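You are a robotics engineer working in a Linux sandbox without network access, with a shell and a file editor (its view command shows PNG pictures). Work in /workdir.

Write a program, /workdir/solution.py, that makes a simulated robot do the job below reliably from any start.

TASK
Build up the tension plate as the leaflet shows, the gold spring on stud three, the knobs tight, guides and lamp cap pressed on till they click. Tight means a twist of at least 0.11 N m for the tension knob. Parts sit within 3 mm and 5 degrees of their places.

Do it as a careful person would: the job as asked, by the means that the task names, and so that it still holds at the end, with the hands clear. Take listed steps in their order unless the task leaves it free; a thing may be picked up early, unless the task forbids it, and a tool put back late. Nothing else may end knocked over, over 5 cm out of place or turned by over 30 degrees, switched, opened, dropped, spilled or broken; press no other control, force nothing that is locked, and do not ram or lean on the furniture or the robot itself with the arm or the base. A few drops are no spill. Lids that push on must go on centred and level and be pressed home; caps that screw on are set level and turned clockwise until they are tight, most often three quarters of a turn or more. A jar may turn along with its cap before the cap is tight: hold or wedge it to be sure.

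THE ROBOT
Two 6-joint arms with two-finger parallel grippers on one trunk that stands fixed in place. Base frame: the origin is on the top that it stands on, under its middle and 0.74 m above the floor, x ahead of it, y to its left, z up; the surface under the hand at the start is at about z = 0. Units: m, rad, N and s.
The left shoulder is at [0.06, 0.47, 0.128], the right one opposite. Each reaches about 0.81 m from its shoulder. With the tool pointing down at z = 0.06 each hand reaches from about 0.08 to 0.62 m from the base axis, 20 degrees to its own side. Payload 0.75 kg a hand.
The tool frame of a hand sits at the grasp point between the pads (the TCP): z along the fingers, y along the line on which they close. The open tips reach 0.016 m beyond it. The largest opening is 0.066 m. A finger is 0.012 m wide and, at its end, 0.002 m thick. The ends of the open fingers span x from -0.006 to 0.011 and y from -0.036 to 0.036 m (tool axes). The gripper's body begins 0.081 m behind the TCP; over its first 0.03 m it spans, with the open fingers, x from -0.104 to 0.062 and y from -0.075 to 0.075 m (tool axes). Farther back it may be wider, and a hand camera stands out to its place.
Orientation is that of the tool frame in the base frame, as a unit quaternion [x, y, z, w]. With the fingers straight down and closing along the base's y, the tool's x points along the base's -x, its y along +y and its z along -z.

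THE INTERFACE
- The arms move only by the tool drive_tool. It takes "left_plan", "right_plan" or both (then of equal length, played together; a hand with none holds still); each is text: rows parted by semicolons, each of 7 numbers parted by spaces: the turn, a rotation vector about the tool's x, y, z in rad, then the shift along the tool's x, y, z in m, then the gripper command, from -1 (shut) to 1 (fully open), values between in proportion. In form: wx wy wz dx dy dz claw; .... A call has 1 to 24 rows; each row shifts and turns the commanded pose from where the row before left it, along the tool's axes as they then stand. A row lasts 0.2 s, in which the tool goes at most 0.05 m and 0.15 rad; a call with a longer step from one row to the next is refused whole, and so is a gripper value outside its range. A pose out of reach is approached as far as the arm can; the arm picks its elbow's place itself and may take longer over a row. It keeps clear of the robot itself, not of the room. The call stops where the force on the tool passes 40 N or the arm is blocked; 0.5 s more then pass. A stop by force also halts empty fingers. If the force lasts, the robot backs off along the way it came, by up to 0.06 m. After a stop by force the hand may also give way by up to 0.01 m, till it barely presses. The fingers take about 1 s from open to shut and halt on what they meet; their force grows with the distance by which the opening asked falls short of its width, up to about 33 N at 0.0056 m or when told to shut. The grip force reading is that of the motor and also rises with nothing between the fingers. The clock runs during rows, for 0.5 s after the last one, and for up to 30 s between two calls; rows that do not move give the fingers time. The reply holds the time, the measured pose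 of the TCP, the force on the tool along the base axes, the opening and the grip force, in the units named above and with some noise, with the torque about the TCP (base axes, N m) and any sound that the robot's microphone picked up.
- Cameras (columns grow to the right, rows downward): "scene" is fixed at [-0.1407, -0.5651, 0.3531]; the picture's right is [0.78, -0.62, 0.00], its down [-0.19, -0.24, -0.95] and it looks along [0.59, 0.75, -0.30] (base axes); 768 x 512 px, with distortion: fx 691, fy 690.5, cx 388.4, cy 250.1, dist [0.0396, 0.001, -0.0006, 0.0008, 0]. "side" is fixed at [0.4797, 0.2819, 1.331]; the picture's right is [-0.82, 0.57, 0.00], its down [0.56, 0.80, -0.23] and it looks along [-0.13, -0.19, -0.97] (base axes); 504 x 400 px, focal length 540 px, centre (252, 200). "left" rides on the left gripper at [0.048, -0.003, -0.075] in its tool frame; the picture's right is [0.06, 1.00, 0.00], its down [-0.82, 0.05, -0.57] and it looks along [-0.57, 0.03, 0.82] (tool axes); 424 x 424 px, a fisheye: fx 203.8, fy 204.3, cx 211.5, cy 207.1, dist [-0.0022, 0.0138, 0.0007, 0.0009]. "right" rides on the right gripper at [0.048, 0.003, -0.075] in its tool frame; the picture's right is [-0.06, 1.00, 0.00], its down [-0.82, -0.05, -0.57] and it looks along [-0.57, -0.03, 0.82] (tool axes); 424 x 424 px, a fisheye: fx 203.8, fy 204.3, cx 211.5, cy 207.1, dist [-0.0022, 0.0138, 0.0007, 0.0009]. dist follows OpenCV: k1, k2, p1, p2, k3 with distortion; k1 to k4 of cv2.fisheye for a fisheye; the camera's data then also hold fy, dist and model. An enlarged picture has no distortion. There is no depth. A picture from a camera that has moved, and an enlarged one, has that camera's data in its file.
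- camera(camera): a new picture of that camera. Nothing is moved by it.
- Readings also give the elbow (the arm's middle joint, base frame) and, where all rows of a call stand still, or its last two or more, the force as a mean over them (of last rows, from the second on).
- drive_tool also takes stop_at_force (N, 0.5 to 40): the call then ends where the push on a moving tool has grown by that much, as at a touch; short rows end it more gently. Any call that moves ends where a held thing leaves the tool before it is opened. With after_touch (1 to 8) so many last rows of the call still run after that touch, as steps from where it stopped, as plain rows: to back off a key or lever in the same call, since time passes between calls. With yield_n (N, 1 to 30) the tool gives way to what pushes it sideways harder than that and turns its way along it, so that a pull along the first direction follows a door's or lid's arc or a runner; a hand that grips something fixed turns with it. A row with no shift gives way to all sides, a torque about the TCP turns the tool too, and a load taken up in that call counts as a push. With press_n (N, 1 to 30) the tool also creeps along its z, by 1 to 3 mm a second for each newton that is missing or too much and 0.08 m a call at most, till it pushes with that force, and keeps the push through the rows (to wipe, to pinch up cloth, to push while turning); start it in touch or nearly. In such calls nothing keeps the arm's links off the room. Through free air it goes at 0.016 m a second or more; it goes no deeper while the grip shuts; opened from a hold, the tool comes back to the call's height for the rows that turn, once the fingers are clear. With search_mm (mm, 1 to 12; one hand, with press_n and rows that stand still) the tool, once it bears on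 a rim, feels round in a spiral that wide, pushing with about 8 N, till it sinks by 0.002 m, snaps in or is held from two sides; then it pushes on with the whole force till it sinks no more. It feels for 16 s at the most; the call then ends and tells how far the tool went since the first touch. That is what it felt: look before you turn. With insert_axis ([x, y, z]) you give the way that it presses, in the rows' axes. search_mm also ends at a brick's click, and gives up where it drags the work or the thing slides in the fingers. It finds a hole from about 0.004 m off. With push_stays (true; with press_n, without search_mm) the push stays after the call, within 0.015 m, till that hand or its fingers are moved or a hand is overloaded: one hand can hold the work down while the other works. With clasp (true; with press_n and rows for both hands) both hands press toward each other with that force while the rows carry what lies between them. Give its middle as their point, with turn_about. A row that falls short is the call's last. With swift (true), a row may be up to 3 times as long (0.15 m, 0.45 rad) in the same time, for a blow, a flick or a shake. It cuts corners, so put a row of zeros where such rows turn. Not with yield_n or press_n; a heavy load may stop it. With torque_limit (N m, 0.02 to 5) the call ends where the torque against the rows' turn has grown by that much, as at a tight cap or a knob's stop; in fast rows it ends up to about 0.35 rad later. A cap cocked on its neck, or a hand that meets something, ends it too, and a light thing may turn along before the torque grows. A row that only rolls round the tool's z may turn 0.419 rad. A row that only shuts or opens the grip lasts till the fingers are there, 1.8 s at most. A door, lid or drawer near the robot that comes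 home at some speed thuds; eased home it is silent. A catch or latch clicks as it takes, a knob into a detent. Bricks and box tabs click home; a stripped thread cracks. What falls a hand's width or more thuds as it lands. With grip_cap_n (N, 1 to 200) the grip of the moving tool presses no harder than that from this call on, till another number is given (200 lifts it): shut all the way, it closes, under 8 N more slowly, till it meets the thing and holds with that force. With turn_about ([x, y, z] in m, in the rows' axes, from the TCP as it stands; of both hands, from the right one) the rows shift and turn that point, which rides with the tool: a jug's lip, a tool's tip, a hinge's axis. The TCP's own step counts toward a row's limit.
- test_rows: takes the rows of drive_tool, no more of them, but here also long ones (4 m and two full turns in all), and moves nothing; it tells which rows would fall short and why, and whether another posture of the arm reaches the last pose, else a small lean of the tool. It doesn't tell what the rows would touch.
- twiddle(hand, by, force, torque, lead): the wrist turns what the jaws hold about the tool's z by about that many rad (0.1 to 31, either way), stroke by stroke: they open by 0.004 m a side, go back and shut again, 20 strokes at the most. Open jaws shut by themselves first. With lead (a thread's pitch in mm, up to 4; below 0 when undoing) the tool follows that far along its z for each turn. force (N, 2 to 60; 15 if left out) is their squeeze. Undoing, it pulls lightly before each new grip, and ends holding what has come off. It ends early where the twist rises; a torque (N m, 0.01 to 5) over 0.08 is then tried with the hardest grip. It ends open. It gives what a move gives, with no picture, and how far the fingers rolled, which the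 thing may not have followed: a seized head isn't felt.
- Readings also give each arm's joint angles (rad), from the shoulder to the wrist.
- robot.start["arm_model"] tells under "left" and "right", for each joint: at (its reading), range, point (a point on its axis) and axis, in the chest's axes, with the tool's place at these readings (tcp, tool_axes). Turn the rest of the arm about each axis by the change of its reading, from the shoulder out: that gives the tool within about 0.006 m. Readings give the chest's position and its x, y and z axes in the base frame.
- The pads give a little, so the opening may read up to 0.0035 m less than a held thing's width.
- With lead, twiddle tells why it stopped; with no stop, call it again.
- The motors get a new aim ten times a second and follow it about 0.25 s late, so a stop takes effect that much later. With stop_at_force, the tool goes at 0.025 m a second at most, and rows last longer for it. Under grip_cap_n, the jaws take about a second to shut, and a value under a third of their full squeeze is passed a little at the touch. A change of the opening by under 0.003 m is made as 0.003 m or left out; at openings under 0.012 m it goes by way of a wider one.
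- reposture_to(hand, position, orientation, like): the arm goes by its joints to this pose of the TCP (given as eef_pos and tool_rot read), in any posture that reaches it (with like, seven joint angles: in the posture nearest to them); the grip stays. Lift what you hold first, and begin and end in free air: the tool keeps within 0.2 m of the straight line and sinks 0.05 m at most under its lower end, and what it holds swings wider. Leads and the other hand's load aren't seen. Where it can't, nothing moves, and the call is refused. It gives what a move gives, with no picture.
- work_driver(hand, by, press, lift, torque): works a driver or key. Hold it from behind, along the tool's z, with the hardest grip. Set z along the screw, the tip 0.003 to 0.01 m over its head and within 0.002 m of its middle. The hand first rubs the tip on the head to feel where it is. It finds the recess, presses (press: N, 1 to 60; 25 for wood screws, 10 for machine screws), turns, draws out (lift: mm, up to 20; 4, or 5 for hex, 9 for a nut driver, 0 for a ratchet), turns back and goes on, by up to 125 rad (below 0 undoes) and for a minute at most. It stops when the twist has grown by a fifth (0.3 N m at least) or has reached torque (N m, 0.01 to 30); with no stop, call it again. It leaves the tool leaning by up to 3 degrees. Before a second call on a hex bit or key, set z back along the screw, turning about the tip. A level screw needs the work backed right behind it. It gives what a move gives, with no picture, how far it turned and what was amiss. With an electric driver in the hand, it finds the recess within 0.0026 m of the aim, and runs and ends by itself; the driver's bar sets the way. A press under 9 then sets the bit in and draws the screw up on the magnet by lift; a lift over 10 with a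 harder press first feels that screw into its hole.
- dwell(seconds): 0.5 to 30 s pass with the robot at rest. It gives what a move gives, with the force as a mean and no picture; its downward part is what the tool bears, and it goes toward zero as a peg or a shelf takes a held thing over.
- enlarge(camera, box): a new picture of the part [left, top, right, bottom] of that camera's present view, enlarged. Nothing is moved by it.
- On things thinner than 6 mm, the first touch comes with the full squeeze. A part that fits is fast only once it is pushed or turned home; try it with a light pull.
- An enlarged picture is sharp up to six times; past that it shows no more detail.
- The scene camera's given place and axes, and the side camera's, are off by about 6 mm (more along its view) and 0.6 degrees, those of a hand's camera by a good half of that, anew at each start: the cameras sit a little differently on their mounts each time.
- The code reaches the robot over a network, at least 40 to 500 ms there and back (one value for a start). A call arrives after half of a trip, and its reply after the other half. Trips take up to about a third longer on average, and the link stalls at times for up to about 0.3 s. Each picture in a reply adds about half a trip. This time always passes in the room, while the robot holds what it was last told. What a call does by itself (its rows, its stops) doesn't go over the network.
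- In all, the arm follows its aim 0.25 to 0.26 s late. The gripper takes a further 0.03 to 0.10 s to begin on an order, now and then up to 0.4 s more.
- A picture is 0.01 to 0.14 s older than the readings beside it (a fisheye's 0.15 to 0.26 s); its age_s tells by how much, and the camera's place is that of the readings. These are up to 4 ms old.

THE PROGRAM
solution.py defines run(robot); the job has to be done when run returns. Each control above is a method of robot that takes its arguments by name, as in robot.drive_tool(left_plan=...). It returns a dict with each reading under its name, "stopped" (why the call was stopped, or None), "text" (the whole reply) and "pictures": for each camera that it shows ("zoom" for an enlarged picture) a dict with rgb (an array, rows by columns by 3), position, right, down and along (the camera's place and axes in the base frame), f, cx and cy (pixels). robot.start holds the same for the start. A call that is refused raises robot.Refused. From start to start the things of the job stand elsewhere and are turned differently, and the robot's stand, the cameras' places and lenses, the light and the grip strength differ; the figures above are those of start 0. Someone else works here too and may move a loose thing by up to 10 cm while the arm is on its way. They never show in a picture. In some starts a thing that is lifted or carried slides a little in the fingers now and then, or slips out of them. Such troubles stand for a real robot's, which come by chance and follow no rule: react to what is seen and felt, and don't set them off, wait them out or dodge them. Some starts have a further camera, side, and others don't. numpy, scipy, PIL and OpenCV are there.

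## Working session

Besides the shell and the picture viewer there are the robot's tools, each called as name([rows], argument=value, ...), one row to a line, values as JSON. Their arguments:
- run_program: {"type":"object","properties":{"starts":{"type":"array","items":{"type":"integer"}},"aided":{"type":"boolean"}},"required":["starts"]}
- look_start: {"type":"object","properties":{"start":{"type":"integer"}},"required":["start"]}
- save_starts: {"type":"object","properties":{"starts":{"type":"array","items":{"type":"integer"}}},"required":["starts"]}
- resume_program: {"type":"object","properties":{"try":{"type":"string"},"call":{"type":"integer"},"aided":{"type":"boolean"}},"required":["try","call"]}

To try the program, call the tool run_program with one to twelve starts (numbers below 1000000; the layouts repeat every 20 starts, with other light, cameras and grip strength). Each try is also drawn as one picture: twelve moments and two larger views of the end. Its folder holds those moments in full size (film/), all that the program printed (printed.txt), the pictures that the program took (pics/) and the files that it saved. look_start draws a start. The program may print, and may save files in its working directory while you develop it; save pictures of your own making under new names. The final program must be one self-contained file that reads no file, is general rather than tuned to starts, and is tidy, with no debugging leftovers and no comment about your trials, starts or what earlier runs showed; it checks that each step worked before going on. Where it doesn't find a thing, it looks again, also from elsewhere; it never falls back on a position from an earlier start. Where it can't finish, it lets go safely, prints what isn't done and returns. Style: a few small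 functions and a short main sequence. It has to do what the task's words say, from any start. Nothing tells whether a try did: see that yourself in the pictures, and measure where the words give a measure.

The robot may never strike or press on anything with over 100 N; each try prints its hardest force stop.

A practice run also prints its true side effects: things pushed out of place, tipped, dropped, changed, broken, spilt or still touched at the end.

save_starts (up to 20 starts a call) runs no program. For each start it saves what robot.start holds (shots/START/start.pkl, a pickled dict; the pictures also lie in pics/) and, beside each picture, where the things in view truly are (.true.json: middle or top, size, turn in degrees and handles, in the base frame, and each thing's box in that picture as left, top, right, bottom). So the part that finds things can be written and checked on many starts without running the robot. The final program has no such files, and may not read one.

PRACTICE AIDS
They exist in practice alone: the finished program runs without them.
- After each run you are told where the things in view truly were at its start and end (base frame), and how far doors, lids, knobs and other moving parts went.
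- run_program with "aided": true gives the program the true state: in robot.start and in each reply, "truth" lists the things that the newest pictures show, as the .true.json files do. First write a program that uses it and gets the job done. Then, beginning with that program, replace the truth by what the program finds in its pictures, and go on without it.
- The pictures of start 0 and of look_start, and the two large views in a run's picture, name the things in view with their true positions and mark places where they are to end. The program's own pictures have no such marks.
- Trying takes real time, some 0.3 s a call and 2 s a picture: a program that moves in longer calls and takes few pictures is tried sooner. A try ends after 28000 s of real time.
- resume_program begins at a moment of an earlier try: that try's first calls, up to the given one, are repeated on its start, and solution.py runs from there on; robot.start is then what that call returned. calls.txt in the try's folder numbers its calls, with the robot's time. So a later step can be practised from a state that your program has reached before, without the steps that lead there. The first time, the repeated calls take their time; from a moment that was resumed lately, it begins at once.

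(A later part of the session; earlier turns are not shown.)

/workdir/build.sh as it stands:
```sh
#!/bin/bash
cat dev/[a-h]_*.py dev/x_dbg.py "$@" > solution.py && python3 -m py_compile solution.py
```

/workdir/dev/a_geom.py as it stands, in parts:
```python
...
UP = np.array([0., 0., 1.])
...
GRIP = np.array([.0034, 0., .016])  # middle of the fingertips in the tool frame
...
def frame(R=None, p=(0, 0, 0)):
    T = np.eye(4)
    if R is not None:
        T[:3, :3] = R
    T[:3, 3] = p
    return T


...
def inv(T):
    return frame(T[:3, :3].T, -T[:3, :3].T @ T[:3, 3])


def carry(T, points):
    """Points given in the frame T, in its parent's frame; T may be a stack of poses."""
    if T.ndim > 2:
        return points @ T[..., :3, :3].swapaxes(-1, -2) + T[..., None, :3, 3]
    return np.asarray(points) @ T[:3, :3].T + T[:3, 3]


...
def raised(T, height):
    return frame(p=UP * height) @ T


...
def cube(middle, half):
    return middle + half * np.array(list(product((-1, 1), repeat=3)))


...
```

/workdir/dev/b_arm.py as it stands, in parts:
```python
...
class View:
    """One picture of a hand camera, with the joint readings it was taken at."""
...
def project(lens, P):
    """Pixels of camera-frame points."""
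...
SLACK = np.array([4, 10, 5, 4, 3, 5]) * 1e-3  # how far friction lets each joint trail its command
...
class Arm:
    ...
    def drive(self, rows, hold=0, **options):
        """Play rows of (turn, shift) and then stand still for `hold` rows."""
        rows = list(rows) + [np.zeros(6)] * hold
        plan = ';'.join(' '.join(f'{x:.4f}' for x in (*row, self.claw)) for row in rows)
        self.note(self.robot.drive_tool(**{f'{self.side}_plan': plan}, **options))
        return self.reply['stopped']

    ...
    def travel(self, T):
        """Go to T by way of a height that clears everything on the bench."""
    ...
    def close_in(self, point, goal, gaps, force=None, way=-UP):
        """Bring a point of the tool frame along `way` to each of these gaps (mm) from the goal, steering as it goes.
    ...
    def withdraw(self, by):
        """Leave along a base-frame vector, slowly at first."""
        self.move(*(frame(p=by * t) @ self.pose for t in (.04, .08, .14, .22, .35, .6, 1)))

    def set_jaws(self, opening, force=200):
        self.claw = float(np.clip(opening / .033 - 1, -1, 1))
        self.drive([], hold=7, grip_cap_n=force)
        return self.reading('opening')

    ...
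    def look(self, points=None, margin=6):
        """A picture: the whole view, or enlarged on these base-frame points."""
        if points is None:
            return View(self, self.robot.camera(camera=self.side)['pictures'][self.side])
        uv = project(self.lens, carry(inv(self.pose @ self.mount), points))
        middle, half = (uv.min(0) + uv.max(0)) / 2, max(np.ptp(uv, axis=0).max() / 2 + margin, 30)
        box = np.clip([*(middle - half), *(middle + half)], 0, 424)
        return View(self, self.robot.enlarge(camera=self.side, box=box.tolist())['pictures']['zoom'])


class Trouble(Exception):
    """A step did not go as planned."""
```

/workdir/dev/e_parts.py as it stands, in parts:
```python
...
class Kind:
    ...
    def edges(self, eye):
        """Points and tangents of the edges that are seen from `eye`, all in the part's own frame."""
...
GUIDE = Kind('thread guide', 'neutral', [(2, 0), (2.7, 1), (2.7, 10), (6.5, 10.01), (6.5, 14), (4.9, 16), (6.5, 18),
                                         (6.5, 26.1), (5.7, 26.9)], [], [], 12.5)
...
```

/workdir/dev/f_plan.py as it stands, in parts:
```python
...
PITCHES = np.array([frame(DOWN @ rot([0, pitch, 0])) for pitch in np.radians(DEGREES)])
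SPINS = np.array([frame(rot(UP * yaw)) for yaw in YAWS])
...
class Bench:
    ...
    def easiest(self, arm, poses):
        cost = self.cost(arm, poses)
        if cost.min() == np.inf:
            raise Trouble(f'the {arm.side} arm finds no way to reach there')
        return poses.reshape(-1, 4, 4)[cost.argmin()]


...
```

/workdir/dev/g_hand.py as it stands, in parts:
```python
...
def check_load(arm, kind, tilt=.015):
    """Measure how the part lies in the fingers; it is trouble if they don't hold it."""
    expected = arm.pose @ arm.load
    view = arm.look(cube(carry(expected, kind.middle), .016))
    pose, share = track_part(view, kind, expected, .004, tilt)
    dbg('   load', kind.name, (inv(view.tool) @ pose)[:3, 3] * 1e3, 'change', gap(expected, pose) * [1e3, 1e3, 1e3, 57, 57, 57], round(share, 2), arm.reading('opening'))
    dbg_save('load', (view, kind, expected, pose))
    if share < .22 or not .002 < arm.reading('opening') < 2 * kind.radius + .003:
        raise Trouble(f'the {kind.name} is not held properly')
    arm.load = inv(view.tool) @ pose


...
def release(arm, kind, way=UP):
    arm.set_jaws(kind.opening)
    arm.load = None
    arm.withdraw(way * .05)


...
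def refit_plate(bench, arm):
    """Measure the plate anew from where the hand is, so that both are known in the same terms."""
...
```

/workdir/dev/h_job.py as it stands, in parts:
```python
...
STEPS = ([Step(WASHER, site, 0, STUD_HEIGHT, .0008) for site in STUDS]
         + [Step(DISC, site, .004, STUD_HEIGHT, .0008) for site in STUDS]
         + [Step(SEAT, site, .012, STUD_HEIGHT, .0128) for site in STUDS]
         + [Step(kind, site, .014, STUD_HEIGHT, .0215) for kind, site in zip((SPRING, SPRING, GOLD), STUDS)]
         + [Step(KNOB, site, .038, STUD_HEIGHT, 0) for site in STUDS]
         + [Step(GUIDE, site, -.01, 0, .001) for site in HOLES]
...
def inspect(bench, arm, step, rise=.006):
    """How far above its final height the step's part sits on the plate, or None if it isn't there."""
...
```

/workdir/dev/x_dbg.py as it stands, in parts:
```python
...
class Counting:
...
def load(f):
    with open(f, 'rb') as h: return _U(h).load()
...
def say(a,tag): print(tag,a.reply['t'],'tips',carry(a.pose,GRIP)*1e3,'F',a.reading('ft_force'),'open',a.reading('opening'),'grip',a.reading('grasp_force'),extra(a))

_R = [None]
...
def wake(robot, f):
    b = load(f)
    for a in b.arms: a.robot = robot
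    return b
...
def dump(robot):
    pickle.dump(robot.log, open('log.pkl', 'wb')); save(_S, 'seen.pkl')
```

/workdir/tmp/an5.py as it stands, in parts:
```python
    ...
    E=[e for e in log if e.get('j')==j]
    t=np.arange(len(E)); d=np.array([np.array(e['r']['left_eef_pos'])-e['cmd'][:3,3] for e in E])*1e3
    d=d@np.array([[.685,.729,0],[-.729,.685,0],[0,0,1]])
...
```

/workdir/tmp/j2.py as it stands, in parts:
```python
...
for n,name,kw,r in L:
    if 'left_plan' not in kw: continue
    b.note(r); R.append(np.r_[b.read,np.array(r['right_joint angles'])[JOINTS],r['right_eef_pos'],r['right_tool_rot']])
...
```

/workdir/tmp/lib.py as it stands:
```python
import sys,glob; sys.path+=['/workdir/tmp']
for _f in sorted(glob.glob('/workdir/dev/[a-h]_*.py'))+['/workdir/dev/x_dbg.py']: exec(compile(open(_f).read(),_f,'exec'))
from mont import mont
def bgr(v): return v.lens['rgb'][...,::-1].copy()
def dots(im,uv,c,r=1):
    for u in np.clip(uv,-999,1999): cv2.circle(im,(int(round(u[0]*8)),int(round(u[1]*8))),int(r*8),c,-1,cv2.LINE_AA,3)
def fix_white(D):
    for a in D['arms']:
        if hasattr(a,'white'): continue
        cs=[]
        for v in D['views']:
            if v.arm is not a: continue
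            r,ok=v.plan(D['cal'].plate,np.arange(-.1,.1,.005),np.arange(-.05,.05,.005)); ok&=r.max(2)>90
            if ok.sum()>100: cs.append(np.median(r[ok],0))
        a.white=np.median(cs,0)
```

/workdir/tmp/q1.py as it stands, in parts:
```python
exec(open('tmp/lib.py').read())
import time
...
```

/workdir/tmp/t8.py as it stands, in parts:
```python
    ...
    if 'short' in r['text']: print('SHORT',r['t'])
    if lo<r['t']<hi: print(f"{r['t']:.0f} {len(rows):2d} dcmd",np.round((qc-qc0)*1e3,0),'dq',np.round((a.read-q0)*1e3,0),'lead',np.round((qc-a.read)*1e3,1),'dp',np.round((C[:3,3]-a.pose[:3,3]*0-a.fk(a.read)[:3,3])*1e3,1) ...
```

View /workdir/start0/pics/000_scene.png

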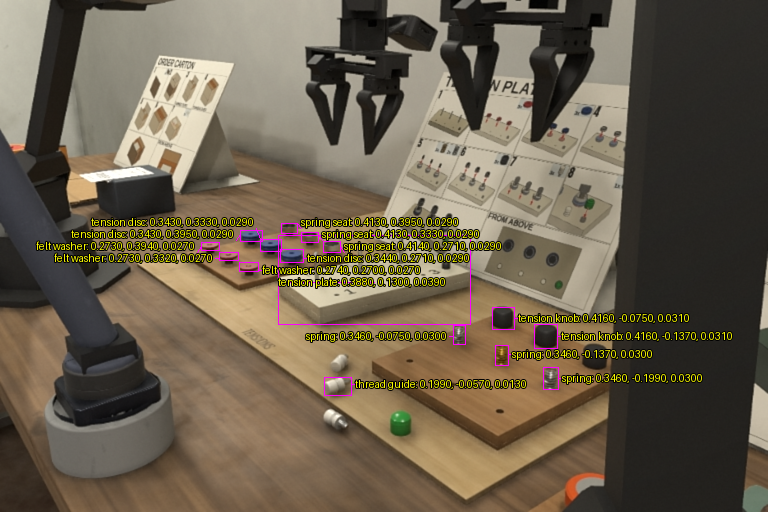

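```bash
cd /workdir; cat > tmp/s1.py <<'E'
exec(open('tmp/lib.py').read())
log=pickle.load(open('runs/023_start19/log.pkl','rb'))
for n,name,kw,r in log:
    if r.get('heard'): print(n,r['heard'])
for n,name,kw,r in log:
    if 259<=n<=266 or 174<=n<=180: print(n,name,{k:v for k,v in kw.items() if k!='left_plan'},kw.get('left_plan','')[:70],r.get('left_eef_pos'),r.get('left_ft_force'),r.get('stopped'))
S=load('runs/023_start19/seen.pkl')
ims=[]
for n,tag,d in S:
    if tag=='load' and n>120:
        view,kind,exp,pose=d
        im=bgr(view)
        for P,c in ((exp,(255,0,0)),(pose,(0,255,0))):
            T=inv(view.eye)@P
            pts,_=kind.edges(inv(T)[:3,3]); dots(im,project(view.lens,carry(T,pts)),c,1)
        cv2.putText(im,str(n),(5,20),0,.7,(0,0,255),2)
        ims.append(im)
print(len(ims),ims[0].shape)
import inspect as I, mont as M; print(I.getsource(M))
cv2.imwrite('tmp/o.png',np.vstack([np.hstack([cv2.resize(i,(380,380)) for i in (ims+[ims[0]*0]*8)[k:k+5]]) for k in (0,5,10)]))
E
python3 tmp/s1.py
```

```text
174 drive_tool {'stop_at_force': 8} 0.0000 0.0000 0.0000 0.0000 0.0001 0.0030 -1.0000;0.0000 0.0000 0.0000 [0.3116, 0.2047, 0.05] [0.3, -0.7, 0.1] stopped in row 3 (left hand): the force on the tool changed by as much as was asked; the commanded pose now lies on the row's line, as far along as the tool got
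175 drive_tool {'press_n': 12, 'insert_axis': [-0.035190495337570106, -0.009928249150091328, 0.9993313058774409]} 0.0000 0.0000 0.0000 0.0000 0.0000 0.0000 -1.0000;0.0000 0.0000 0.0000 [0.312, 0.2037, 0.0494] [-3.2, 2.5, 9.9] None
176 drive_tool {'press_n': 18, 'insert_axis': [-0.04119234649529602, -0.008294719354326066, 0.9991168040930172]} 0.0000 0.0000 0.0000 0.0000 0.0000 0.0000 -1.0000;0.0000 0.0000 0.0000 [0.3121, 0.2029, 0.0487] [-4.7, 4.4, 19.3] None
177 drive_tool {'press_n': 24, 'insert_axis': [-0.04724101002770986, -0.006457063180854867, 0.9988626498706621]} 0.0000 0.0000 0.0000 0.0000 0.0000 0.0000 -1.0000;0.0000 0.0000 0.0000 [0.3126, 0.2024, 0.0478] [-6.8, 7.6, 24.2] None
178 drive_tool {'press_n': 30, 'insert_axis': [-0.05325927886179632, -0.004682255090146164, 0.9985697400294046]} 0.0000 0.0000 0.0000 0.0000 0.0000 0.0000 -1.0000;0.0000 0.0000 0.0000 [0.3129, 0.2014, 0.0453] [0.0, -0.4, 0.6] stopped in row 8 (left hand): the force on the tool passed its limit at 41 N (the readings are from after the stop); the commanded pose is now the measured one
179 drive_tool {'press_n': 1, 'insert_axis': [-0.06531119163780265, -0.0008235191376332987, 0.9978646050757995]} 0.0000 0.0000 0.0000 0.0000 0.0000 0.0000 -1.0000;0.0000 0.0000 0.0000 [0.3129, 0.2014, 0.0453] [-1.4, 1.8, 2.0] None
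180 drive_tool {'grip_cap_n': 200} 0.0000 0.0000 0.0000 0.0000 0.0000 0.0000 -0.1818;0.0000 0.0000 0.0000 [0.3115, 0.2001, 0.0451] [0.3, 0.3, 0.1] None
259 drive_tool {} 0.0000 0.0000 0.0000 -0.0003 0.0004 0.0033 -1.0000;0.0000 0.0000 0.000 [0.3785, 0.2008, 0.0662] [0.8, -0.1, 0.3] None
260 drive_tool {} 0.0000 0.0000 0.0000 -0.0001 0.0000 0.0015 -1.0000;0.0000 0.0000 0.000 [0.3786, 0.2012, 0.0621] [0.3, 0.0, 0.9] None
261 drive_tool {} 0.0000 0.0000 0.0000 -0.0002 0.0000 0.0005 -1.0000;0.0000 0.0000 0.000 [0.3789, 0.2013, 0.0612] [-0.4, 0.2, 1.6] None
262 drive_tool {} 0.0000 0.0000 0.0000 -0.0003 -0.0001 0.0010 -1.0000;0.0000 0.0000 0.00 [0.3789, 0.2011, 0.0606] [-0.9, 0.3, 6.0] None
263 drive_tool {} 0.0000 0.0000 0.0000 -0.0002 -0.0001 0.0017 -1.0000;0.0000 0.0000 0.00 [0.3789, 0.2011, 0.0606] [-2.1, 1.9, 13.4] None
264 drive_tool {} 0.0000 0.0000 0.0000 -0.0003 -0.0001 0.0022 -1.0000;0.0000 0.0000 0.00 [0.379, 0.2011, 0.0605] [-4.9, 3.3, 17.6] None
265 drive_tool {'stop_at_force': 8} 0.0000 0.0000 0.0000 -0.0003 -0.0002 0.0037 -1.0000;0.0000 0.0000 0.00 [0.3787, 0.2011, 0.0601] [-0.8, 0.6, -0.5] stopped in row 3 (left hand): the force on the tool changed by as much as was asked; the commanded pose now lies on the row's line, as far along as the tool got
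266 drive_tool {} -0.0070 -0.0038 -0.0006 -0.0004 0.0012 -0.0050 -1.0000;-0.0017 -0.0009 [0.3781, 0.2021, 0.086] [0.2, -0.4, -0.6] None
14 (424, 424, 3)
import sys, cv2, numpy as np
def mont(files, out, cols=2, scale=1.0, labels=None):
    ims=[]
    for i,f in enumerate(files):
        im=cv2.imread(f) if isinstance(f,str) else f
        if im is None: continue
        if scale!=1: im=cv2.resize(im,None,fx=scale,fy=scale,interpolation=cv2.INTER_AREA if scale<1 else cv2.INTER_CUBIC)
        im=im.copy()
        lab = labels[i] if labels else (f[-28:] if isinstance(f,str) else str(i))
        cv2.putText(im,str(lab),(4,14),cv2.FONT_HERSHEY_SIMPLEX,0.45,(0,255,255),1)
        ims.append(im)
    h=max(i.shape[0] for i in ims); w=max(i.shape[1] for i in ims)
    rows=(len(ims)+cols-1)//cols
    M=np.zeros((rows*h,cols*w,3),np.uint8)
    for k,im in enumerate(ims):
        M[k//cols*h:k//cols*h+im.shape[0],k%cols*w:k%cols*w+im.shape[1]]=im
    cv2.imwrite(out,M)
if __name__=='__main__':
    mont(sys.argv[4:],sys.argv[1],int(sys.argv[2]),float(sys.argv[3]))
```

View /workdir/tmp/o.png

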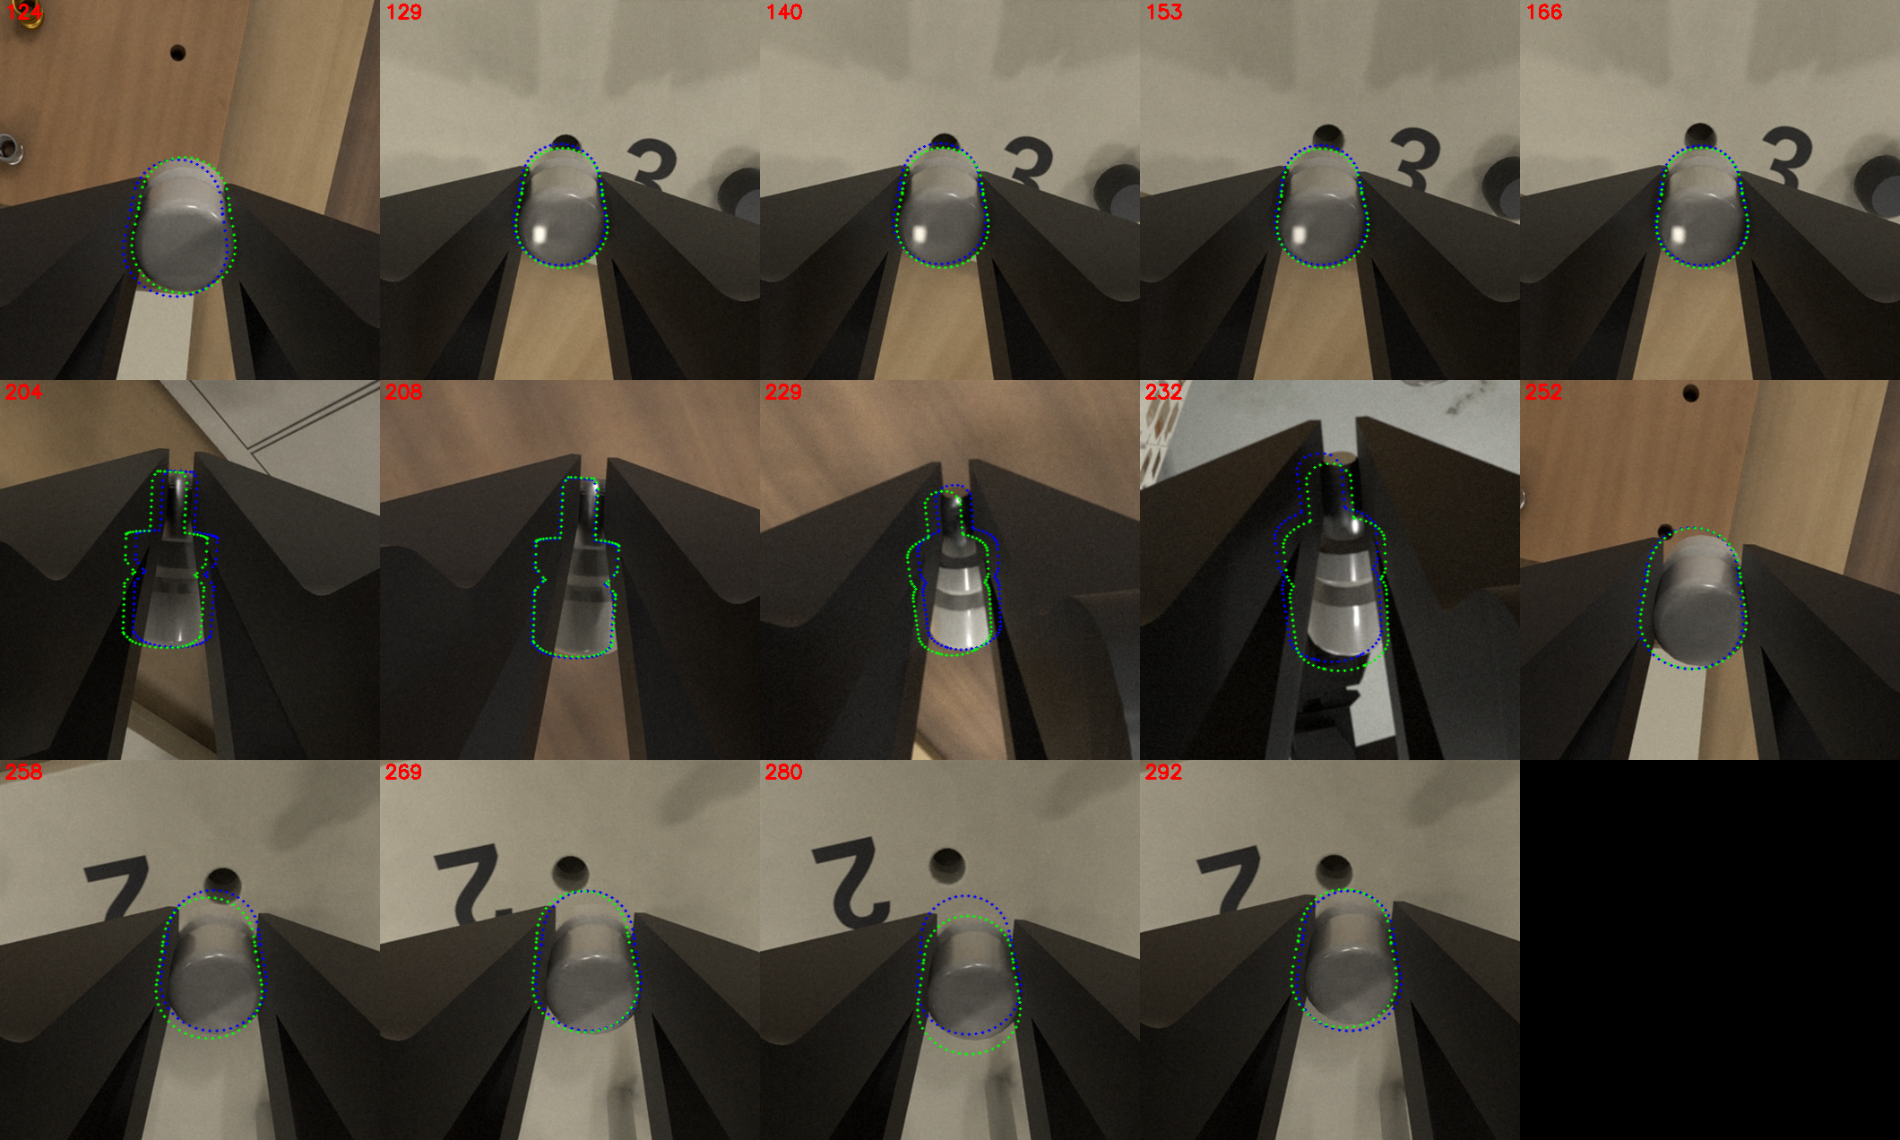

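```bash
cd /workdir; cat > tmp/s2.py <<'E'
exec(open('tmp/lib.py').read())
import json
S=load('runs/023_start19/seen.pkl')
ims=[]
def draw(view,kind,poses,n):
    im=bgr(view)
    for P,c in zip(poses,((255,0,0),(0,255,0))):
        T=inv(view.eye)@P
        pts,_=kind.edges(inv(T)[:3,3]); dots(im,project(view.lens,carry(T,pts)),c,.8)
    cv2.putText(im,str(n),(5,20),0,.7,(0,0,255),2); ims.append(im)
for n,tag,d in S:
    if tag=='offer':
        for v in d[0]: draw(v,d[1],d[2:],n)
    if tag=='grasp' and n in (112,241,91,221): draw(d[0],d[1],d[2:],n)
cv2.imwrite('tmp/o.png',np.vstack([np.hstack([i for i in (ims+[ims[0]*0]*8)[k:k+4]]) for k in (0,4)]))
f=glob.glob('shots/19/pics/*scene*.true.json')+glob.glob('shots/19/*scene*.true.json'); print(f)
T=json.load(open(f[0]))
for t in (T if isinstance(T,list) else T.get('things',T)): 
    if 'guide' in str(t) or 'cap' in str(t): print(t)
E
python3 tmp/s2.py
```

```text
['shots/19/pics/000_scene.true.json']
{'name': 'thread guide', 'centre': [0.515, 0.219, 0.013], 'size': [0.013, 0.013, 0.027], 'yaw': 44.0, 'tilt': 90, 'foot_top_z': [0.006, 0.019], 'box': [402, 270, 410, 280]}
```

View /workdir/tmp/o.png

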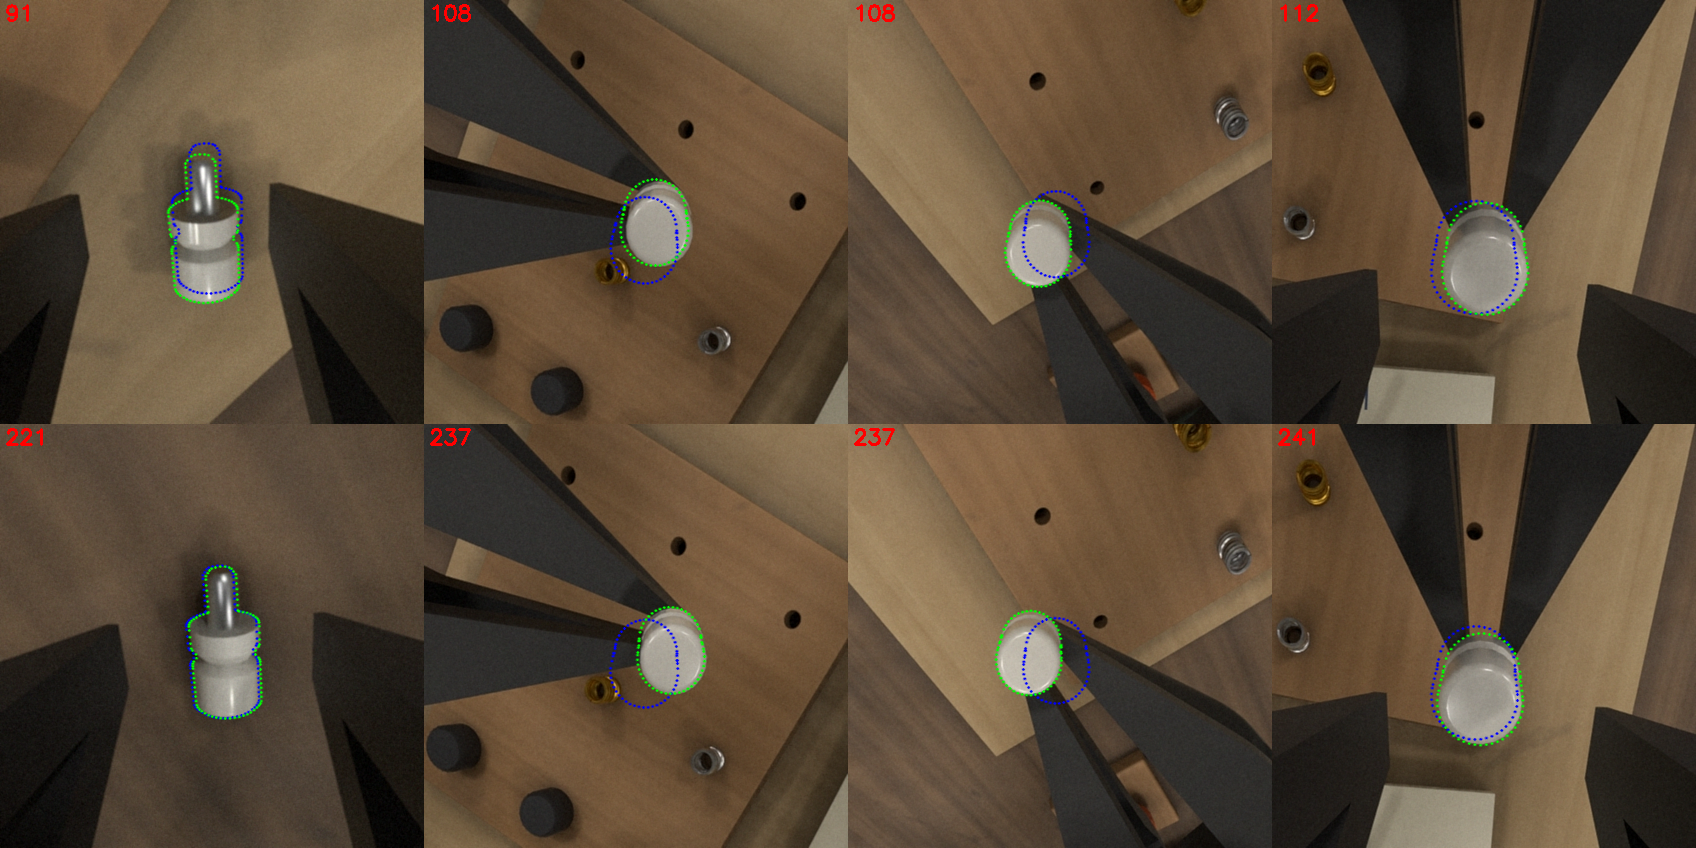

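View /workdir/runs/023_start19/film.png

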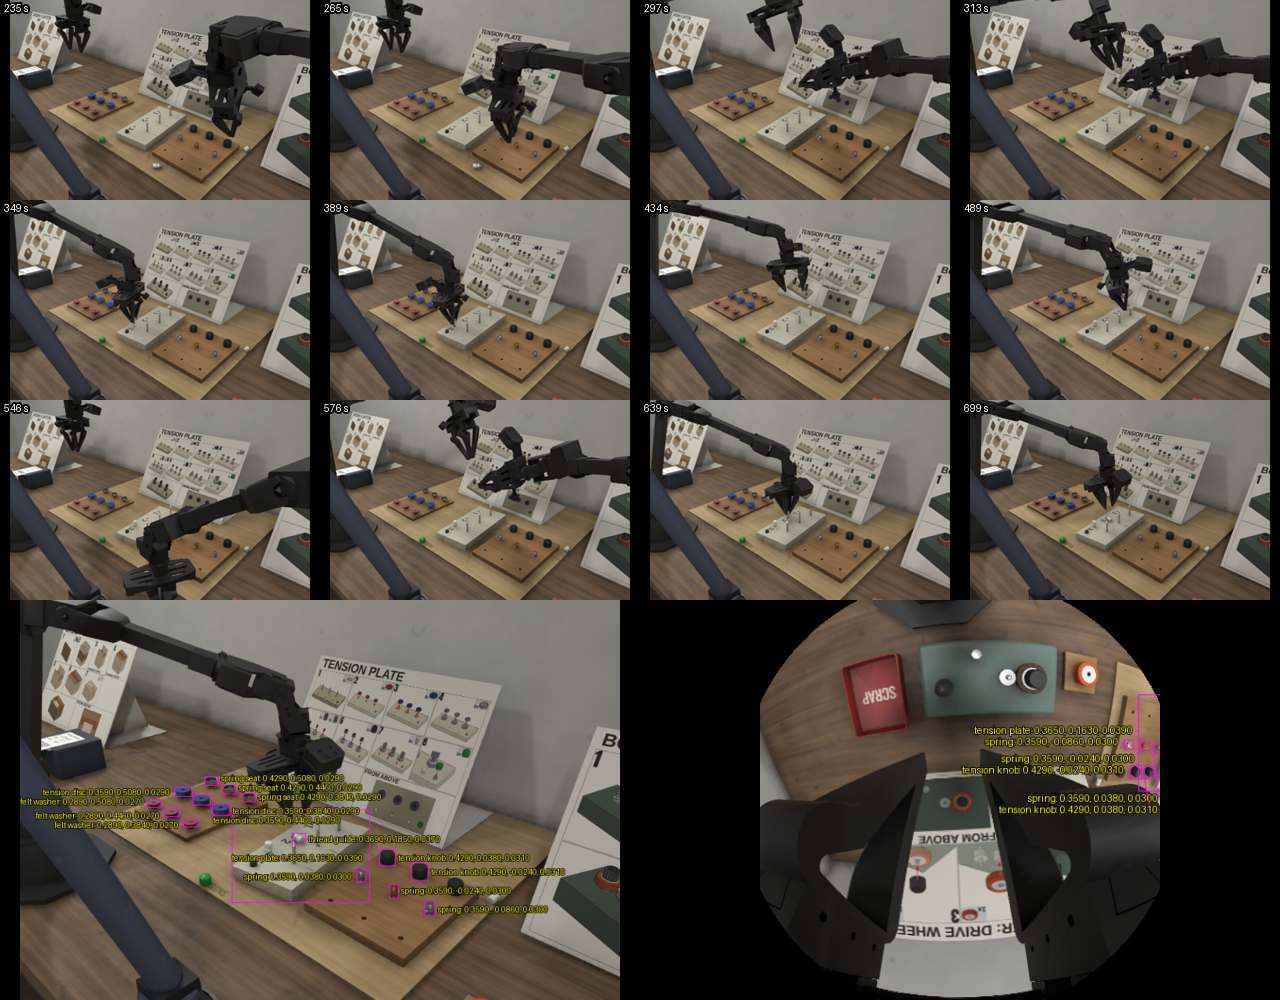

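```bash
cd /workdir; cat > tmp/s3.py <<'E'
exec(open('tmp/lib.py').read())
log=pickle.load(open('runs/023_start19/log.pkl','rb'))
for n,name,kw,r in log:
    if 116<=n<=124 or 244<=n<=252 or 130<=n<=136 or 141<=n<=149: print(n,name,list(kw),r.get('left_eef_pos'),r.get('left_ft_force'),r.get('left_opening'),r.get('right_eef_pos'),r.get('right_ft_force'),r.get('right_opening'))
print(log[41][3]['text'])
E
python3 tmp/s3.py; ls -la --time-style=full-iso runs/013_start*/printed.txt runs/013_start*/solution.py; for d in runs/013_start*; do ls -la --time-style=full-iso $d/pics | sed -n '4p;$p'; done
```

```text
116 drive_tool ['left_plan', 'stop_at_force'] [0.2942, 0.0772, 0.2449] [0.7, 0.2, 1.2] 0.0271 [0.285, 0.0479, 0.2289] [0.9, 0.8, -0.6] 0.0043
117 drive_tool ['left_plan', 'stop_at_force'] [0.2928, 0.0758, 0.2429] [0.0, 0.7, 0.3] 0.0271 [0.2849, 0.0479, 0.229] [1.4, 0.0, -1.1] 0.0043
118 drive_tool ['left_plan', 'stop_at_force'] [0.2925, 0.0761, 0.2417] [-0.1, 0.3, 0.6] 0.0271 [0.2848, 0.0479, 0.2291] [-0.3, 1.0, -0.3] 0.0043
119 drive_tool ['left_plan', 'grip_cap_n'] [0.293, 0.0766, 0.2402] [-0.6, 1.6, 1.4] 0.0112 [0.2841, 0.0482, 0.229] [0.5, 0.0, -0.9] 0.0043
120 drive_tool ['right_plan', 'grip_cap_n'] [0.293, 0.0766, 0.2397] [-1.0, 0.7, 0.5] 0.0112 [0.2841, 0.0482, 0.2291] [1.1, 0.4, -0.5] 0.0274
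121 drive_tool ['right_plan'] [0.2929, 0.0764, 0.2393] [-1.2, 0.9, -0.7] 0.0112 [0.2954, 0.0019, 0.2487] [1.4, 2.3, 0.0] 0.0274
122 drive_tool ['right_plan'] [0.2928, 0.0762, 0.2389] [-0.3, 1.1, -0.7] 0.0112 [0.2979, -0.3109, 0.2566] [0.2, -0.4, -0.6] 0.0274
123 drive_tool ['right_plan'] [0.2928, 0.0764, 0.239] [-0.8, 0.0, 0.6] 0.0112 [0.2947, -0.4553, 0.2601] [-0.6, -0.3, -1.7] 0.0274
124 enlarge ['camera', 'box'] None None None None None None
130 drive_tool ['left_plan'] [0.3123, 0.2045, 0.066] [-0.1, -1.1, 1.2] 0.0116 [0.2955, -0.4555, 0.261] [-1.7, -0.4, -0.9] 0.0274
131 drive_tool ['left_plan'] [0.3119, 0.2057, 0.062] [-0.2, -0.6, 0.9] 0.0116 [0.2956, -0.4556, 0.2611] [-1.5, -0.1, -0.5] 0.0274
132 drive_tool ['left_plan'] [0.3118, 0.2056, 0.0608] [-0.7, -0.5, 0.4] 0.0116 [0.2957, -0.4556, 0.2612] [-1.2, 0.4, -0.5] 0.0274
133 drive_tool ['left_plan'] [0.3123, 0.2052, 0.0582] [-0.1, 0.4, 0.7] 0.0116 [0.2958, -0.4556, 0.2611] [-0.7, 0.0, -0.2] 0.0274
134 drive_tool ['left_plan'] [0.3116, 0.206, 0.0553] [0.4, -0.2, 2.0] 0.0116 [0.2959, -0.4557, 0.2612] [-0.8, -0.9, -0.8] 0.0274
135 drive_tool ['left_plan'] [0.3116, 0.206, 0.0553] [-1.4, 1.1, 1.3] 0.0116 [0.296, -0.4557, 0.2612] [-1.0, -0.1, 0.4] 0.0274
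136 drive_tool ['left_plan', 'stop_at_force'] [0.3117, 0.206, 0.0553] [-0.4, 0.2, 0.4] 0.0116 [0.296, -0.4559, 0.2613] [-0.8, 0.0, -0.5] 0.0274
141 drive_tool ['left_plan'] [0.3116, 0.2044, 0.0656] [0.5, -1.0, 0.1] 0.0116 [0.2961, -0.4559, 0.2615] [-0.8, 0.4, -1.4] 0.0274
142 drive_tool ['left_plan'] [0.3114, 0.2043, 0.0625] [0.7, 0.3, 0.3] 0.0116 [0.2962, -0.4559, 0.2616] [-0.7, 0.2, -0.2] 0.0274
143 drive_tool ['left_plan'] [0.3119, 0.2036, 0.0596] [-0.4, 0.3, 1.9] 0.0116 [0.2962, -0.4559, 0.2616] [-0.8, -0.5, -0.5] 0.0274
144 drive_tool ['left_plan'] [0.3114, 0.2044, 0.0581] [-0.2, -0.2, 1.3] 0.0116 [0.2962, -0.4559, 0.2616] [0.1, -0.2, -0.5] 0.0274
145 drive_tool ['left_plan'] [0.3116, 0.2045, 0.0566] [0.8, 0.0, 0.7] 0.0116 [0.2962, -0.4559, 0.2616] [-0.8, 0.2, -0.2] 0.0274
146 drive_tool ['left_plan'] [0.3113, 0.2044, 0.0556] [0.4, -0.5, 1.9] 0.0116 [0.2963, -0.4559, 0.2616] [-0.6, -0.4, -0.1] 0.0274
147 drive_tool ['left_plan', 'stop_at_force'] [0.3118, 0.2043, 0.0536] [-2.0, 0.0, 3.1] 0.0116 [0.2963, -0.4559, 0.2616] [0.0, -0.5, -0.3] 0.0274
148 drive_tool ['left_plan', 'stop_at_force'] [0.3116, 0.2042, 0.0523] [-1.7, -0.7, 8.9] 0.0116 [0.2962, -0.4559, 0.2618] [0.3, -0.4, -0.3] 0.0274
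149 drive_tool ['left_plan', 'stop_at_force'] [0.3116, 0.2042, 0.0498] [-0.1, -0.4, 0.3] 0.0116 [0.2962, -0.4559, 0.2618] [-0.4, 0.6, -0.3] 0.0274
244 drive_tool ['left_plan', 'stop_at_force'] [0.2952, 0.0844, 0.2438] [-0.5, 0.4, 0.7] 0.0267 [0.2857, 0.051, 0.2202] [-0.1, -0.4, 0.5] 0.0046
245 drive_tool ['left_plan', 'stop_at_force'] [0.2948, 0.0821, 0.2388] [-0.7, 0.4, 1.0] 0.0267 [0.2854, 0.0512, 0.2201] [0.2, -0.6, -0.1] 0.0046
246 drive_tool ['left_plan', 'stop_at_force'] [0.2947, 0.0811, 0.2373] [0.1, 0.0, -0.7] 0.0267 [0.2854, 0.0512, 0.22] [0.2, 0.4, -0.2] 0.0046
247 drive_tool ['left_plan', 'grip_cap_n'] [0.2951, 0.0801, 0.2367] [0.6, 0.6, 2.3] 0.0116 [0.2854, 0.0512, 0.2196] [-0.5, -1.3, -0.6] 0.0046
248 drive_tool ['right_plan', 'grip_cap_n'] [0.2949, 0.08, 0.2362] [0.6, 0.2, 0.6] 0.0116 [0.2858, 0.0514, 0.2196] [0.5, 0.0, 0.4] 0.0267
249 drive_tool ['right_plan'] [0.2947, 0.0799, 0.2357] [-0.4, -0.3, 1.2] 0.0116 [0.2956, 0.0071, 0.2393] [2.1, 1.8, -0.9] 0.0267
250 drive_tool ['right_plan'] [0.2944, 0.0801, 0.2347] [0.0, 0.1, -0.6] 0.0116 [0.2976, -0.309, 0.2525] [0.2, -1.1, -0.2] 0.0267
251 drive_tool ['right_plan'] [0.2943, 0.0801, 0.2343] [-0.2, -0.7, -0.8] 0.0116 [0.2933, -0.4568, 0.2614] [-1.8, -0.5, -1.5] 0.0267
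252 enlarge ['camera', 'box'] None None None None None None
3.15 times; it has an f, cx and cy of its own
-rw-r--r-- 1 agent agent   778 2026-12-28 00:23:19.796402501 +0000 runs/013_start0/printed.txt
-rw-r--r-- 1 agent agent 26410 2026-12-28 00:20:34.866888033 +0000 runs/013_start0/solution.py
-rw-r--r-- 1 agent agent  2111 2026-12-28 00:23:55.276404197 +0000 runs/013_start19/printed.txt
-rw-r--r-- 1 agent agent 26410 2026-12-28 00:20:35.689138758 +0000 runs/013_start19/solution.py
-rw-r--r-- 1 agent agent   772 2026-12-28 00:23:09.488402008 +0000 runs/013_start8/printed.txt
-rw-r--r-- 1 agent agent 26410 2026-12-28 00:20:35.616478300 +0000 runs/013_start8/solution.py
-rw-r--r-- 1 agent agent    273 1970-01-01 00:00:00.000000000 +0000 000_left.json
-rw-r--r-- 1 agent agent 257145 1970-01-01 00:00:00.000000000 +0000 147_zoom.png
-rw-r--r-- 1 agent agent    273 1970-01-01 00:00:00.000000000 +0000 000_left.json
-rw-r--r-- 1 agent agent 249278 1970-01-01 00:00:00.000000000 +0000 124_zoom.png
-rw-r--r-- 1 agent agent    269 1970-01-01 00:00:00.000000000 +0000 000_left.json
-rw-r--r-- 1 agent agent 196069 1970-01-01 00:00:00.000000000 +0000 144_zoom.png
```

```bash
cd /workdir; python3 - <<'E'
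import re
p='dev/b_arm.py'; s=open(p).read()
s=s.replace('''        if points is None:
            return View(self, self.robot.camera(camera=self.side)['pictures'][self.side])
        uv = project(self.lens, carry(inv(self.pose @ self.mount), points))
        middle, half = (uv.min(0) + uv.max(0)) / 2, max(np.ptp(uv, axis=0).max() / 2 + margin, 30)
        box = np.clip([*(middle - half), *(middle + half)], 0, 424)
        return View(self, self.robot.enlarge(camera=self.side, box=box.tolist())['pictures']['zoom'])
''','''        if points is None:
            view = View(self, self.robot.camera(camera=self.side)['pictures'][self.side])
        else:
            uv = project(self.lens, carry(inv(self.pose @ self.mount), points))
            middle, half = (uv.min(0) + uv.max(0)) / 2, max(np.ptp(uv, axis=0).max() / 2 + margin, 30)
            box = np.clip([*(middle - half), *(middle + half)], 0, 424)
            view = View(self, self.robot.enlarge(camera=self.side, box=box.tolist())['pictures']['zoom'])
        self.lead, self.read = np.clip(self.lead + self.read - view.read, -SLACK, SLACK), view.read
        return view
''')
open(p,'w').write(s)
p='dev/g_hand.py'; s=open(p).read()
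s=s.replace('''    expected = arm.pose @ arm.load
    view = arm.look(cube(carry(expected, kind.middle), .016))
''','''    view = arm.look(cube(carry(arm.pose @ arm.load, kind.middle), .016))
    expected = view.tool @ arm.load
''')
open(p,'w').write(s)
E
cat > dev/exp10.py <<'E'
def tr(robot, arm):
    r = robot.camera(camera=arm.side)
    for t in r.get('truth', []):
        if 'guide' in t['name'] or 'plate' in t['name']: print('   truth', {k: t[k] for k in ('name', 'centre', 'tilt', 'foot_top_z') if k in t})
def xpress(robot, bench, arm, step):
    top = carry(bench.plate, step.site + UP * (step.foot + step.kind.height))
    T = bench.easiest(arm, frame(p=top) @ SPINS @ PITCHES[:, None] @ frame(p=-GRIP))
    arm.claw = -1; arm.travel(raised(T, .035)); arm.set_jaws(0); refit_plate(bench, arm)
    top = carry(bench.plate, step.site + UP * (step.foot + step.kind.height))
    arm.close_in(GRIP, top, (20, 14, 10, 8), 10); say(arm, 'over')
    arm.close_in(GRIP, top, (6, 4, 2, 0, -2), 5); say(arm, 'touch'); print(top * 1e3)
    for f in (10, 15, 20, 25, 30):
        arm.drive([], hold=10, press_n=f); say(arm, f'press {f}')
        if arm.reply.get('heard'): break
    arm.withdraw(UP * .05); arm.set_jaws(.04); inspect(bench, arm, step); tr(robot, arm)
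def run(robot):
    n = 174 if robot.start['t'] < 415 else 183
    print('t', robot.start['t'] , n)
    robot = _R[0] = Counting(robot); robot.n = n; t0 = time.time()
    bench = wake(robot, f'/workdir/runs/023_start19/state{n}.pkl'); arm = bench.arms[0]; step = STEPS[-2]
    try:
        if n == 174:
            release(arm, GUIDE); inspect(bench, arm, step)
        tr(robot, arm)
        xpress(robot, bench, arm, step)
    finally:
        dump(robot)
E
./build.sh dev/exp10.py; sed -n '172,185p' runs/023_start19/calls.txt | cut -c1-100
```

```text
172 407.0 s drive_tool
173 408.4 s drive_tool
174 410.1 s drive_tool
175 412.5 s drive_tool
176 414.9 s drive_tool
177 417.4 s drive_tool
178 420.1 s drive_tool
179 422.5 s drive_tool
180 424.9 s drive_tool
181 427.5 s drive_tool
182 427.9 s camera
183 428.3 s enlarge
184 433.8 s drive_tool
185 436.9 s drive_tool
```

resume_program(try="023_start19", call=174, aided=true)

```text
start 19: the program ran to its end; ended at 461 s after 25 calls; force stops 1, the hardest at 40 N; side effects: none; picture: runs/024_start19/film.png
truly, at the start (base frame, m): tension plate middle [0.367, 0.161, 0.039], turned -174.0 degrees; felt washer middle [0.289, 0.509, 0.027], turned 0.0 degrees; tension disc middle [0.359, 0.508, 0.029], turned 0.0 degrees; spring seat middle [0.429, 0.508, 0.029], turned 0.0 degrees; spring middle [0.358, -0.086, 0.03], turned 0.0 degrees; felt washer middle [0.289, 0.447, 0.027], turned 0.0 degrees; tension disc middle [0.359, 0.446, 0.029], turned 0.0 degrees; spring seat middle [0.429, 0.446, 0.029], turned 0.0 degrees; spring middle [0.358, 0.038, 0.03], turned 0.0 degrees; felt washer middle [0.289, 0.385, 0.027], turned 0.0 degrees; tension disc middle [0.359, 0.384, 0.029], turned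 0.0 degrees; spring seat middle [0.429, 0.384, 0.029], turned 0.0 degrees; spring middle [0.358, -0.024, 0.03], turned 0.0 degrees; tension knob middle [0.428, 0.038, 0.031], turned 0.0 degrees; thread guide middle [0.515, 0.219, 0.013], turned 44.0 degrees; tension knob middle [0.428, -0.024, 0.031], turned 0.0 degrees
truly, at the end (base frame, m): tension plate middle [0.367, 0.161, 0.039], turned -174.0 degrees; felt washer middle [0.289, 0.508, 0.027], turned 0.0 degrees; tension disc middle [0.359, 0.508, 0.029], turned 0.0 degrees; spring seat middle [0.429, 0.508, 0.029], turned 0.0 degrees; spring middle [0.358, -0.086, 0.03], turned 0.0 degrees; felt washer middle [0.289, 0.446, 0.027], turned 0.0 degrees; tension disc middle [0.359, 0.446, 0.029], turned 0.0 degrees; spring seat middle [0.429, 0.446, 0.029], turned 0.0 degrees; spring middle [0.359, 0.038, 0.03], turned 0.0 degrees; felt washer middle [0.289, 0.384, 0.027], turned 0.0 degrees; tension disc middle [0.359, 0.384, 0.029], turned 0.0 degrees; spring seat middle [0.429, 0.384, 0.029], turned 0.0 degrees; spring middle [0.359, -0.024, 0.03], turned 0.0 degrees; tension knob middle [0.429, 0.038, 0.031], turned 0.0 degrees; thread guide middle [0.516, 0.218, 0.013], turned -47.0 degrees; tension knob middle [0.429, -0.024, 0.031], turned 0.0 degrees
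t 409.8 174
[177 415]    plate [-0.29  0.31 -0.22 -0.65  2.43 -0.83] [0.77 0.81 0.42 0.27]
[178 415]   inspect thread guide [ 0.79  0.17  2.73 -0.26  0.86  0.  ] 0.14
   truth {'name': 'tension plate', 'centre': [0.367, 0.161, 0.039], 'tilt': 0, 'foot_top_z': [0.006, 0.072]}
   truth {'name': 'thread guide', 'centre': [0.516, 0.218, 0.013], 'tilt': 90, 'foot_top_z': [0.005, 0.02]}
[184 431]    plate [ 0.08 -0.03  0.11 -0.31  0.06 -0.03] [0.73 0.27 0.45 0.14]
over 437.6 tips [318.02 189.39  54.84] F [0.4, -0.2, 0.9] open 0.0 grip 25.6 []
touch 439.5 tips [318.02 190.14  53.61] F [-1.5, 1.3, 0.2] open 0.0 grip 25.4 ["stopped in row 3 (left hand): the force on the tool changed by as much as was asked; the commanded pose now lies on the row's line, as far along as the tool got"]
[317.56 189.74  46.78]
press 10 442.4 tips [324.52 188.16  52.49] F [2.0, 0.1, 8.7] open 0.0 grip 25.4 []
press 15 445.2 tips [324.99 187.93  52.32] F [-0.7, 2.0, 14.9] open 0.0 grip 25.5 []
press 20 448.1 tips [326.13 187.19  51.98] F [-2.0, 3.1, 21.2] open 0.0 grip 25.8 []
press 25 450.9 tips [326.84 186.86  51.53] F [-3.4, 4.4, 23.9] open 0.0 grip 25.4 []
press 30 453.7 tips [327.07 186.54  51.45] F [-4.0, 5.7, 29.9] open 0.0 grip 25.6 []
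[197 459]    plate [-0.37 -0.33  0.52  0.27 -0.31  0.29] [0.54 0.68 0.54 0.05]
[198 459]   inspect thread guide [ 0.62  1.32  2.26  0.22  1.03 -0.  ] 0.63
   truth {'name': 'tension plate', 'centre': [0.367, 0.161, 0.039], 'tilt': 0, 'foot_top_z': [0.006, 0.072]}
   truth {'name': 'thread guide', 'centre': [0.516, 0.218, 0.013], 'tilt': 90, 'foot_top_z': [0.005, 0.02]}
```

resume_program(try="023_start19", call=183, aided=true)

```text
start 19: the program ran to its end; ended at 468 s after 21 calls; force stops 0; side effects: none; picture: runs/025_start19/film.png
truly, at the start (base frame, m): tension plate middle [0.367, 0.161, 0.039], turned -174.0 degrees; felt washer middle [0.289, 0.509, 0.027], turned 0.0 degrees; tension disc middle [0.359, 0.508, 0.029], turned 0.0 degrees; spring seat middle [0.429, 0.508, 0.029], turned 0.0 degrees; spring middle [0.358, -0.086, 0.03], turned 0.0 degrees; felt washer middle [0.289, 0.447, 0.027], turned 0.0 degrees; tension disc middle [0.359, 0.446, 0.029], turned 0.0 degrees; spring seat middle [0.429, 0.446, 0.029], turned 0.0 degrees; spring middle [0.358, 0.038, 0.03], turned 0.0 degrees; felt washer middle [0.289, 0.385, 0.027], turned 0.0 degrees; tension disc middle [0.359, 0.384, 0.029], turned 0.0 degrees; spring seat middle [0.429, 0.384, 0.029], turned 0.0 degrees; spring middle [0.358, -0.024, 0.03], turned 0.0 degrees; tension knob middle [0.428, 0.038, 0.031], turned 0.0 degrees; thread guide middle [0.515, 0.219, 0.013], turned 44.0 degrees; tension knob middle [0.428, -0.024, 0.031], turned 0.0 degrees
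truly, at the end (base frame, m): tension plate middle [0.365, 0.162, 0.039], turned -174.0 degrees; felt washer middle [0.289, 0.508, 0.027], turned 0.0 degrees; tension disc middle [0.359, 0.508, 0.029], turned 0.0 degrees; spring seat middle [0.429, 0.508, 0.029], turned 0.0 degrees; spring middle [0.358, -0.086, 0.03], turned 0.0 degrees; felt washer middle [0.289, 0.446, 0.027], turned 0.0 degrees; tension disc middle [0.359, 0.446, 0.029], turned 0.0 degrees; spring seat middle [0.429, 0.446, 0.029], turned 0.0 degrees; spring middle [0.359, 0.038, 0.03], turned 0.0 degrees; felt washer middle [0.289, 0.384, 0.027], turned 0.0 degrees; tension disc middle [0.359, 0.384, 0.029], turned 0.0 degrees; spring seat middle [0.429, 0.384, 0.029], turned 0.0 degrees; spring middle [0.358, -0.024, 0.03], turned 0.0 degrees; tension knob middle [0.429, 0.038, 0.031], turned 0.0 degrees; thread guide middle [0.516, 0.218, 0.013], turned -47.0 degrees; tension knob middle [0.428, -0.024, 0.031], turned 0.0 degrees
t 427.9 183
   truth {'name': 'tension plate', 'centre': [0.365, 0.162, 0.039], 'tilt': 0, 'foot_top_z': [0.006, 0.072]}
   truth {'name': 'thread guide', 'centre': [0.516, 0.218, 0.013], 'tilt': 90, 'foot_top_z': [0.005, 0.02]}
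[189 443]    plate [ 1.35 -1.22  0.46 -0.79  0.22 -2.75] [0.76 0.16 0.39 0.19]
over 449.8 tips [318.15 189.15  54.79] F [0.7, -0.1, 1.1] open 0.0 grip 25.7 []
touch 455.5 tips [318.94 187.94  49.14] F [0.6, 0.0, 6.6] open 0.0 grip 25.8 []
[317.61 189.68  46.65]
press 10 458.3 tips [320.96 186.69  48.52] F [1.9, -0.6, 10.6] open 0.0 grip 25.4 []
press 15 461.1 tips [321.53 186.26  48.15] F [1.2, -0.2, 15.3] open 0.0 grip 25.4 ['heard: snap']
[202 467]    plate [ 1.46 -1.17  0.51 -0.03  0.17 -3.37] [0.73 0.62 0.64 0.14]
[203 467]   inspect thread guide [ 0.04  0.7   1.1   0.17 -0.22 -0.  ] 0.72
   truth {'name': 'tension plate', 'centre': [0.365, 0.162, 0.039], 'tilt': 0, 'foot_top_z': [0.006, 0.072]}
   truth {'name': 'thread guide', 'centre': [0.516, 0.218, 0.013], 'tilt': 90, 'foot_top_z': [0.005, 0.02]}
```

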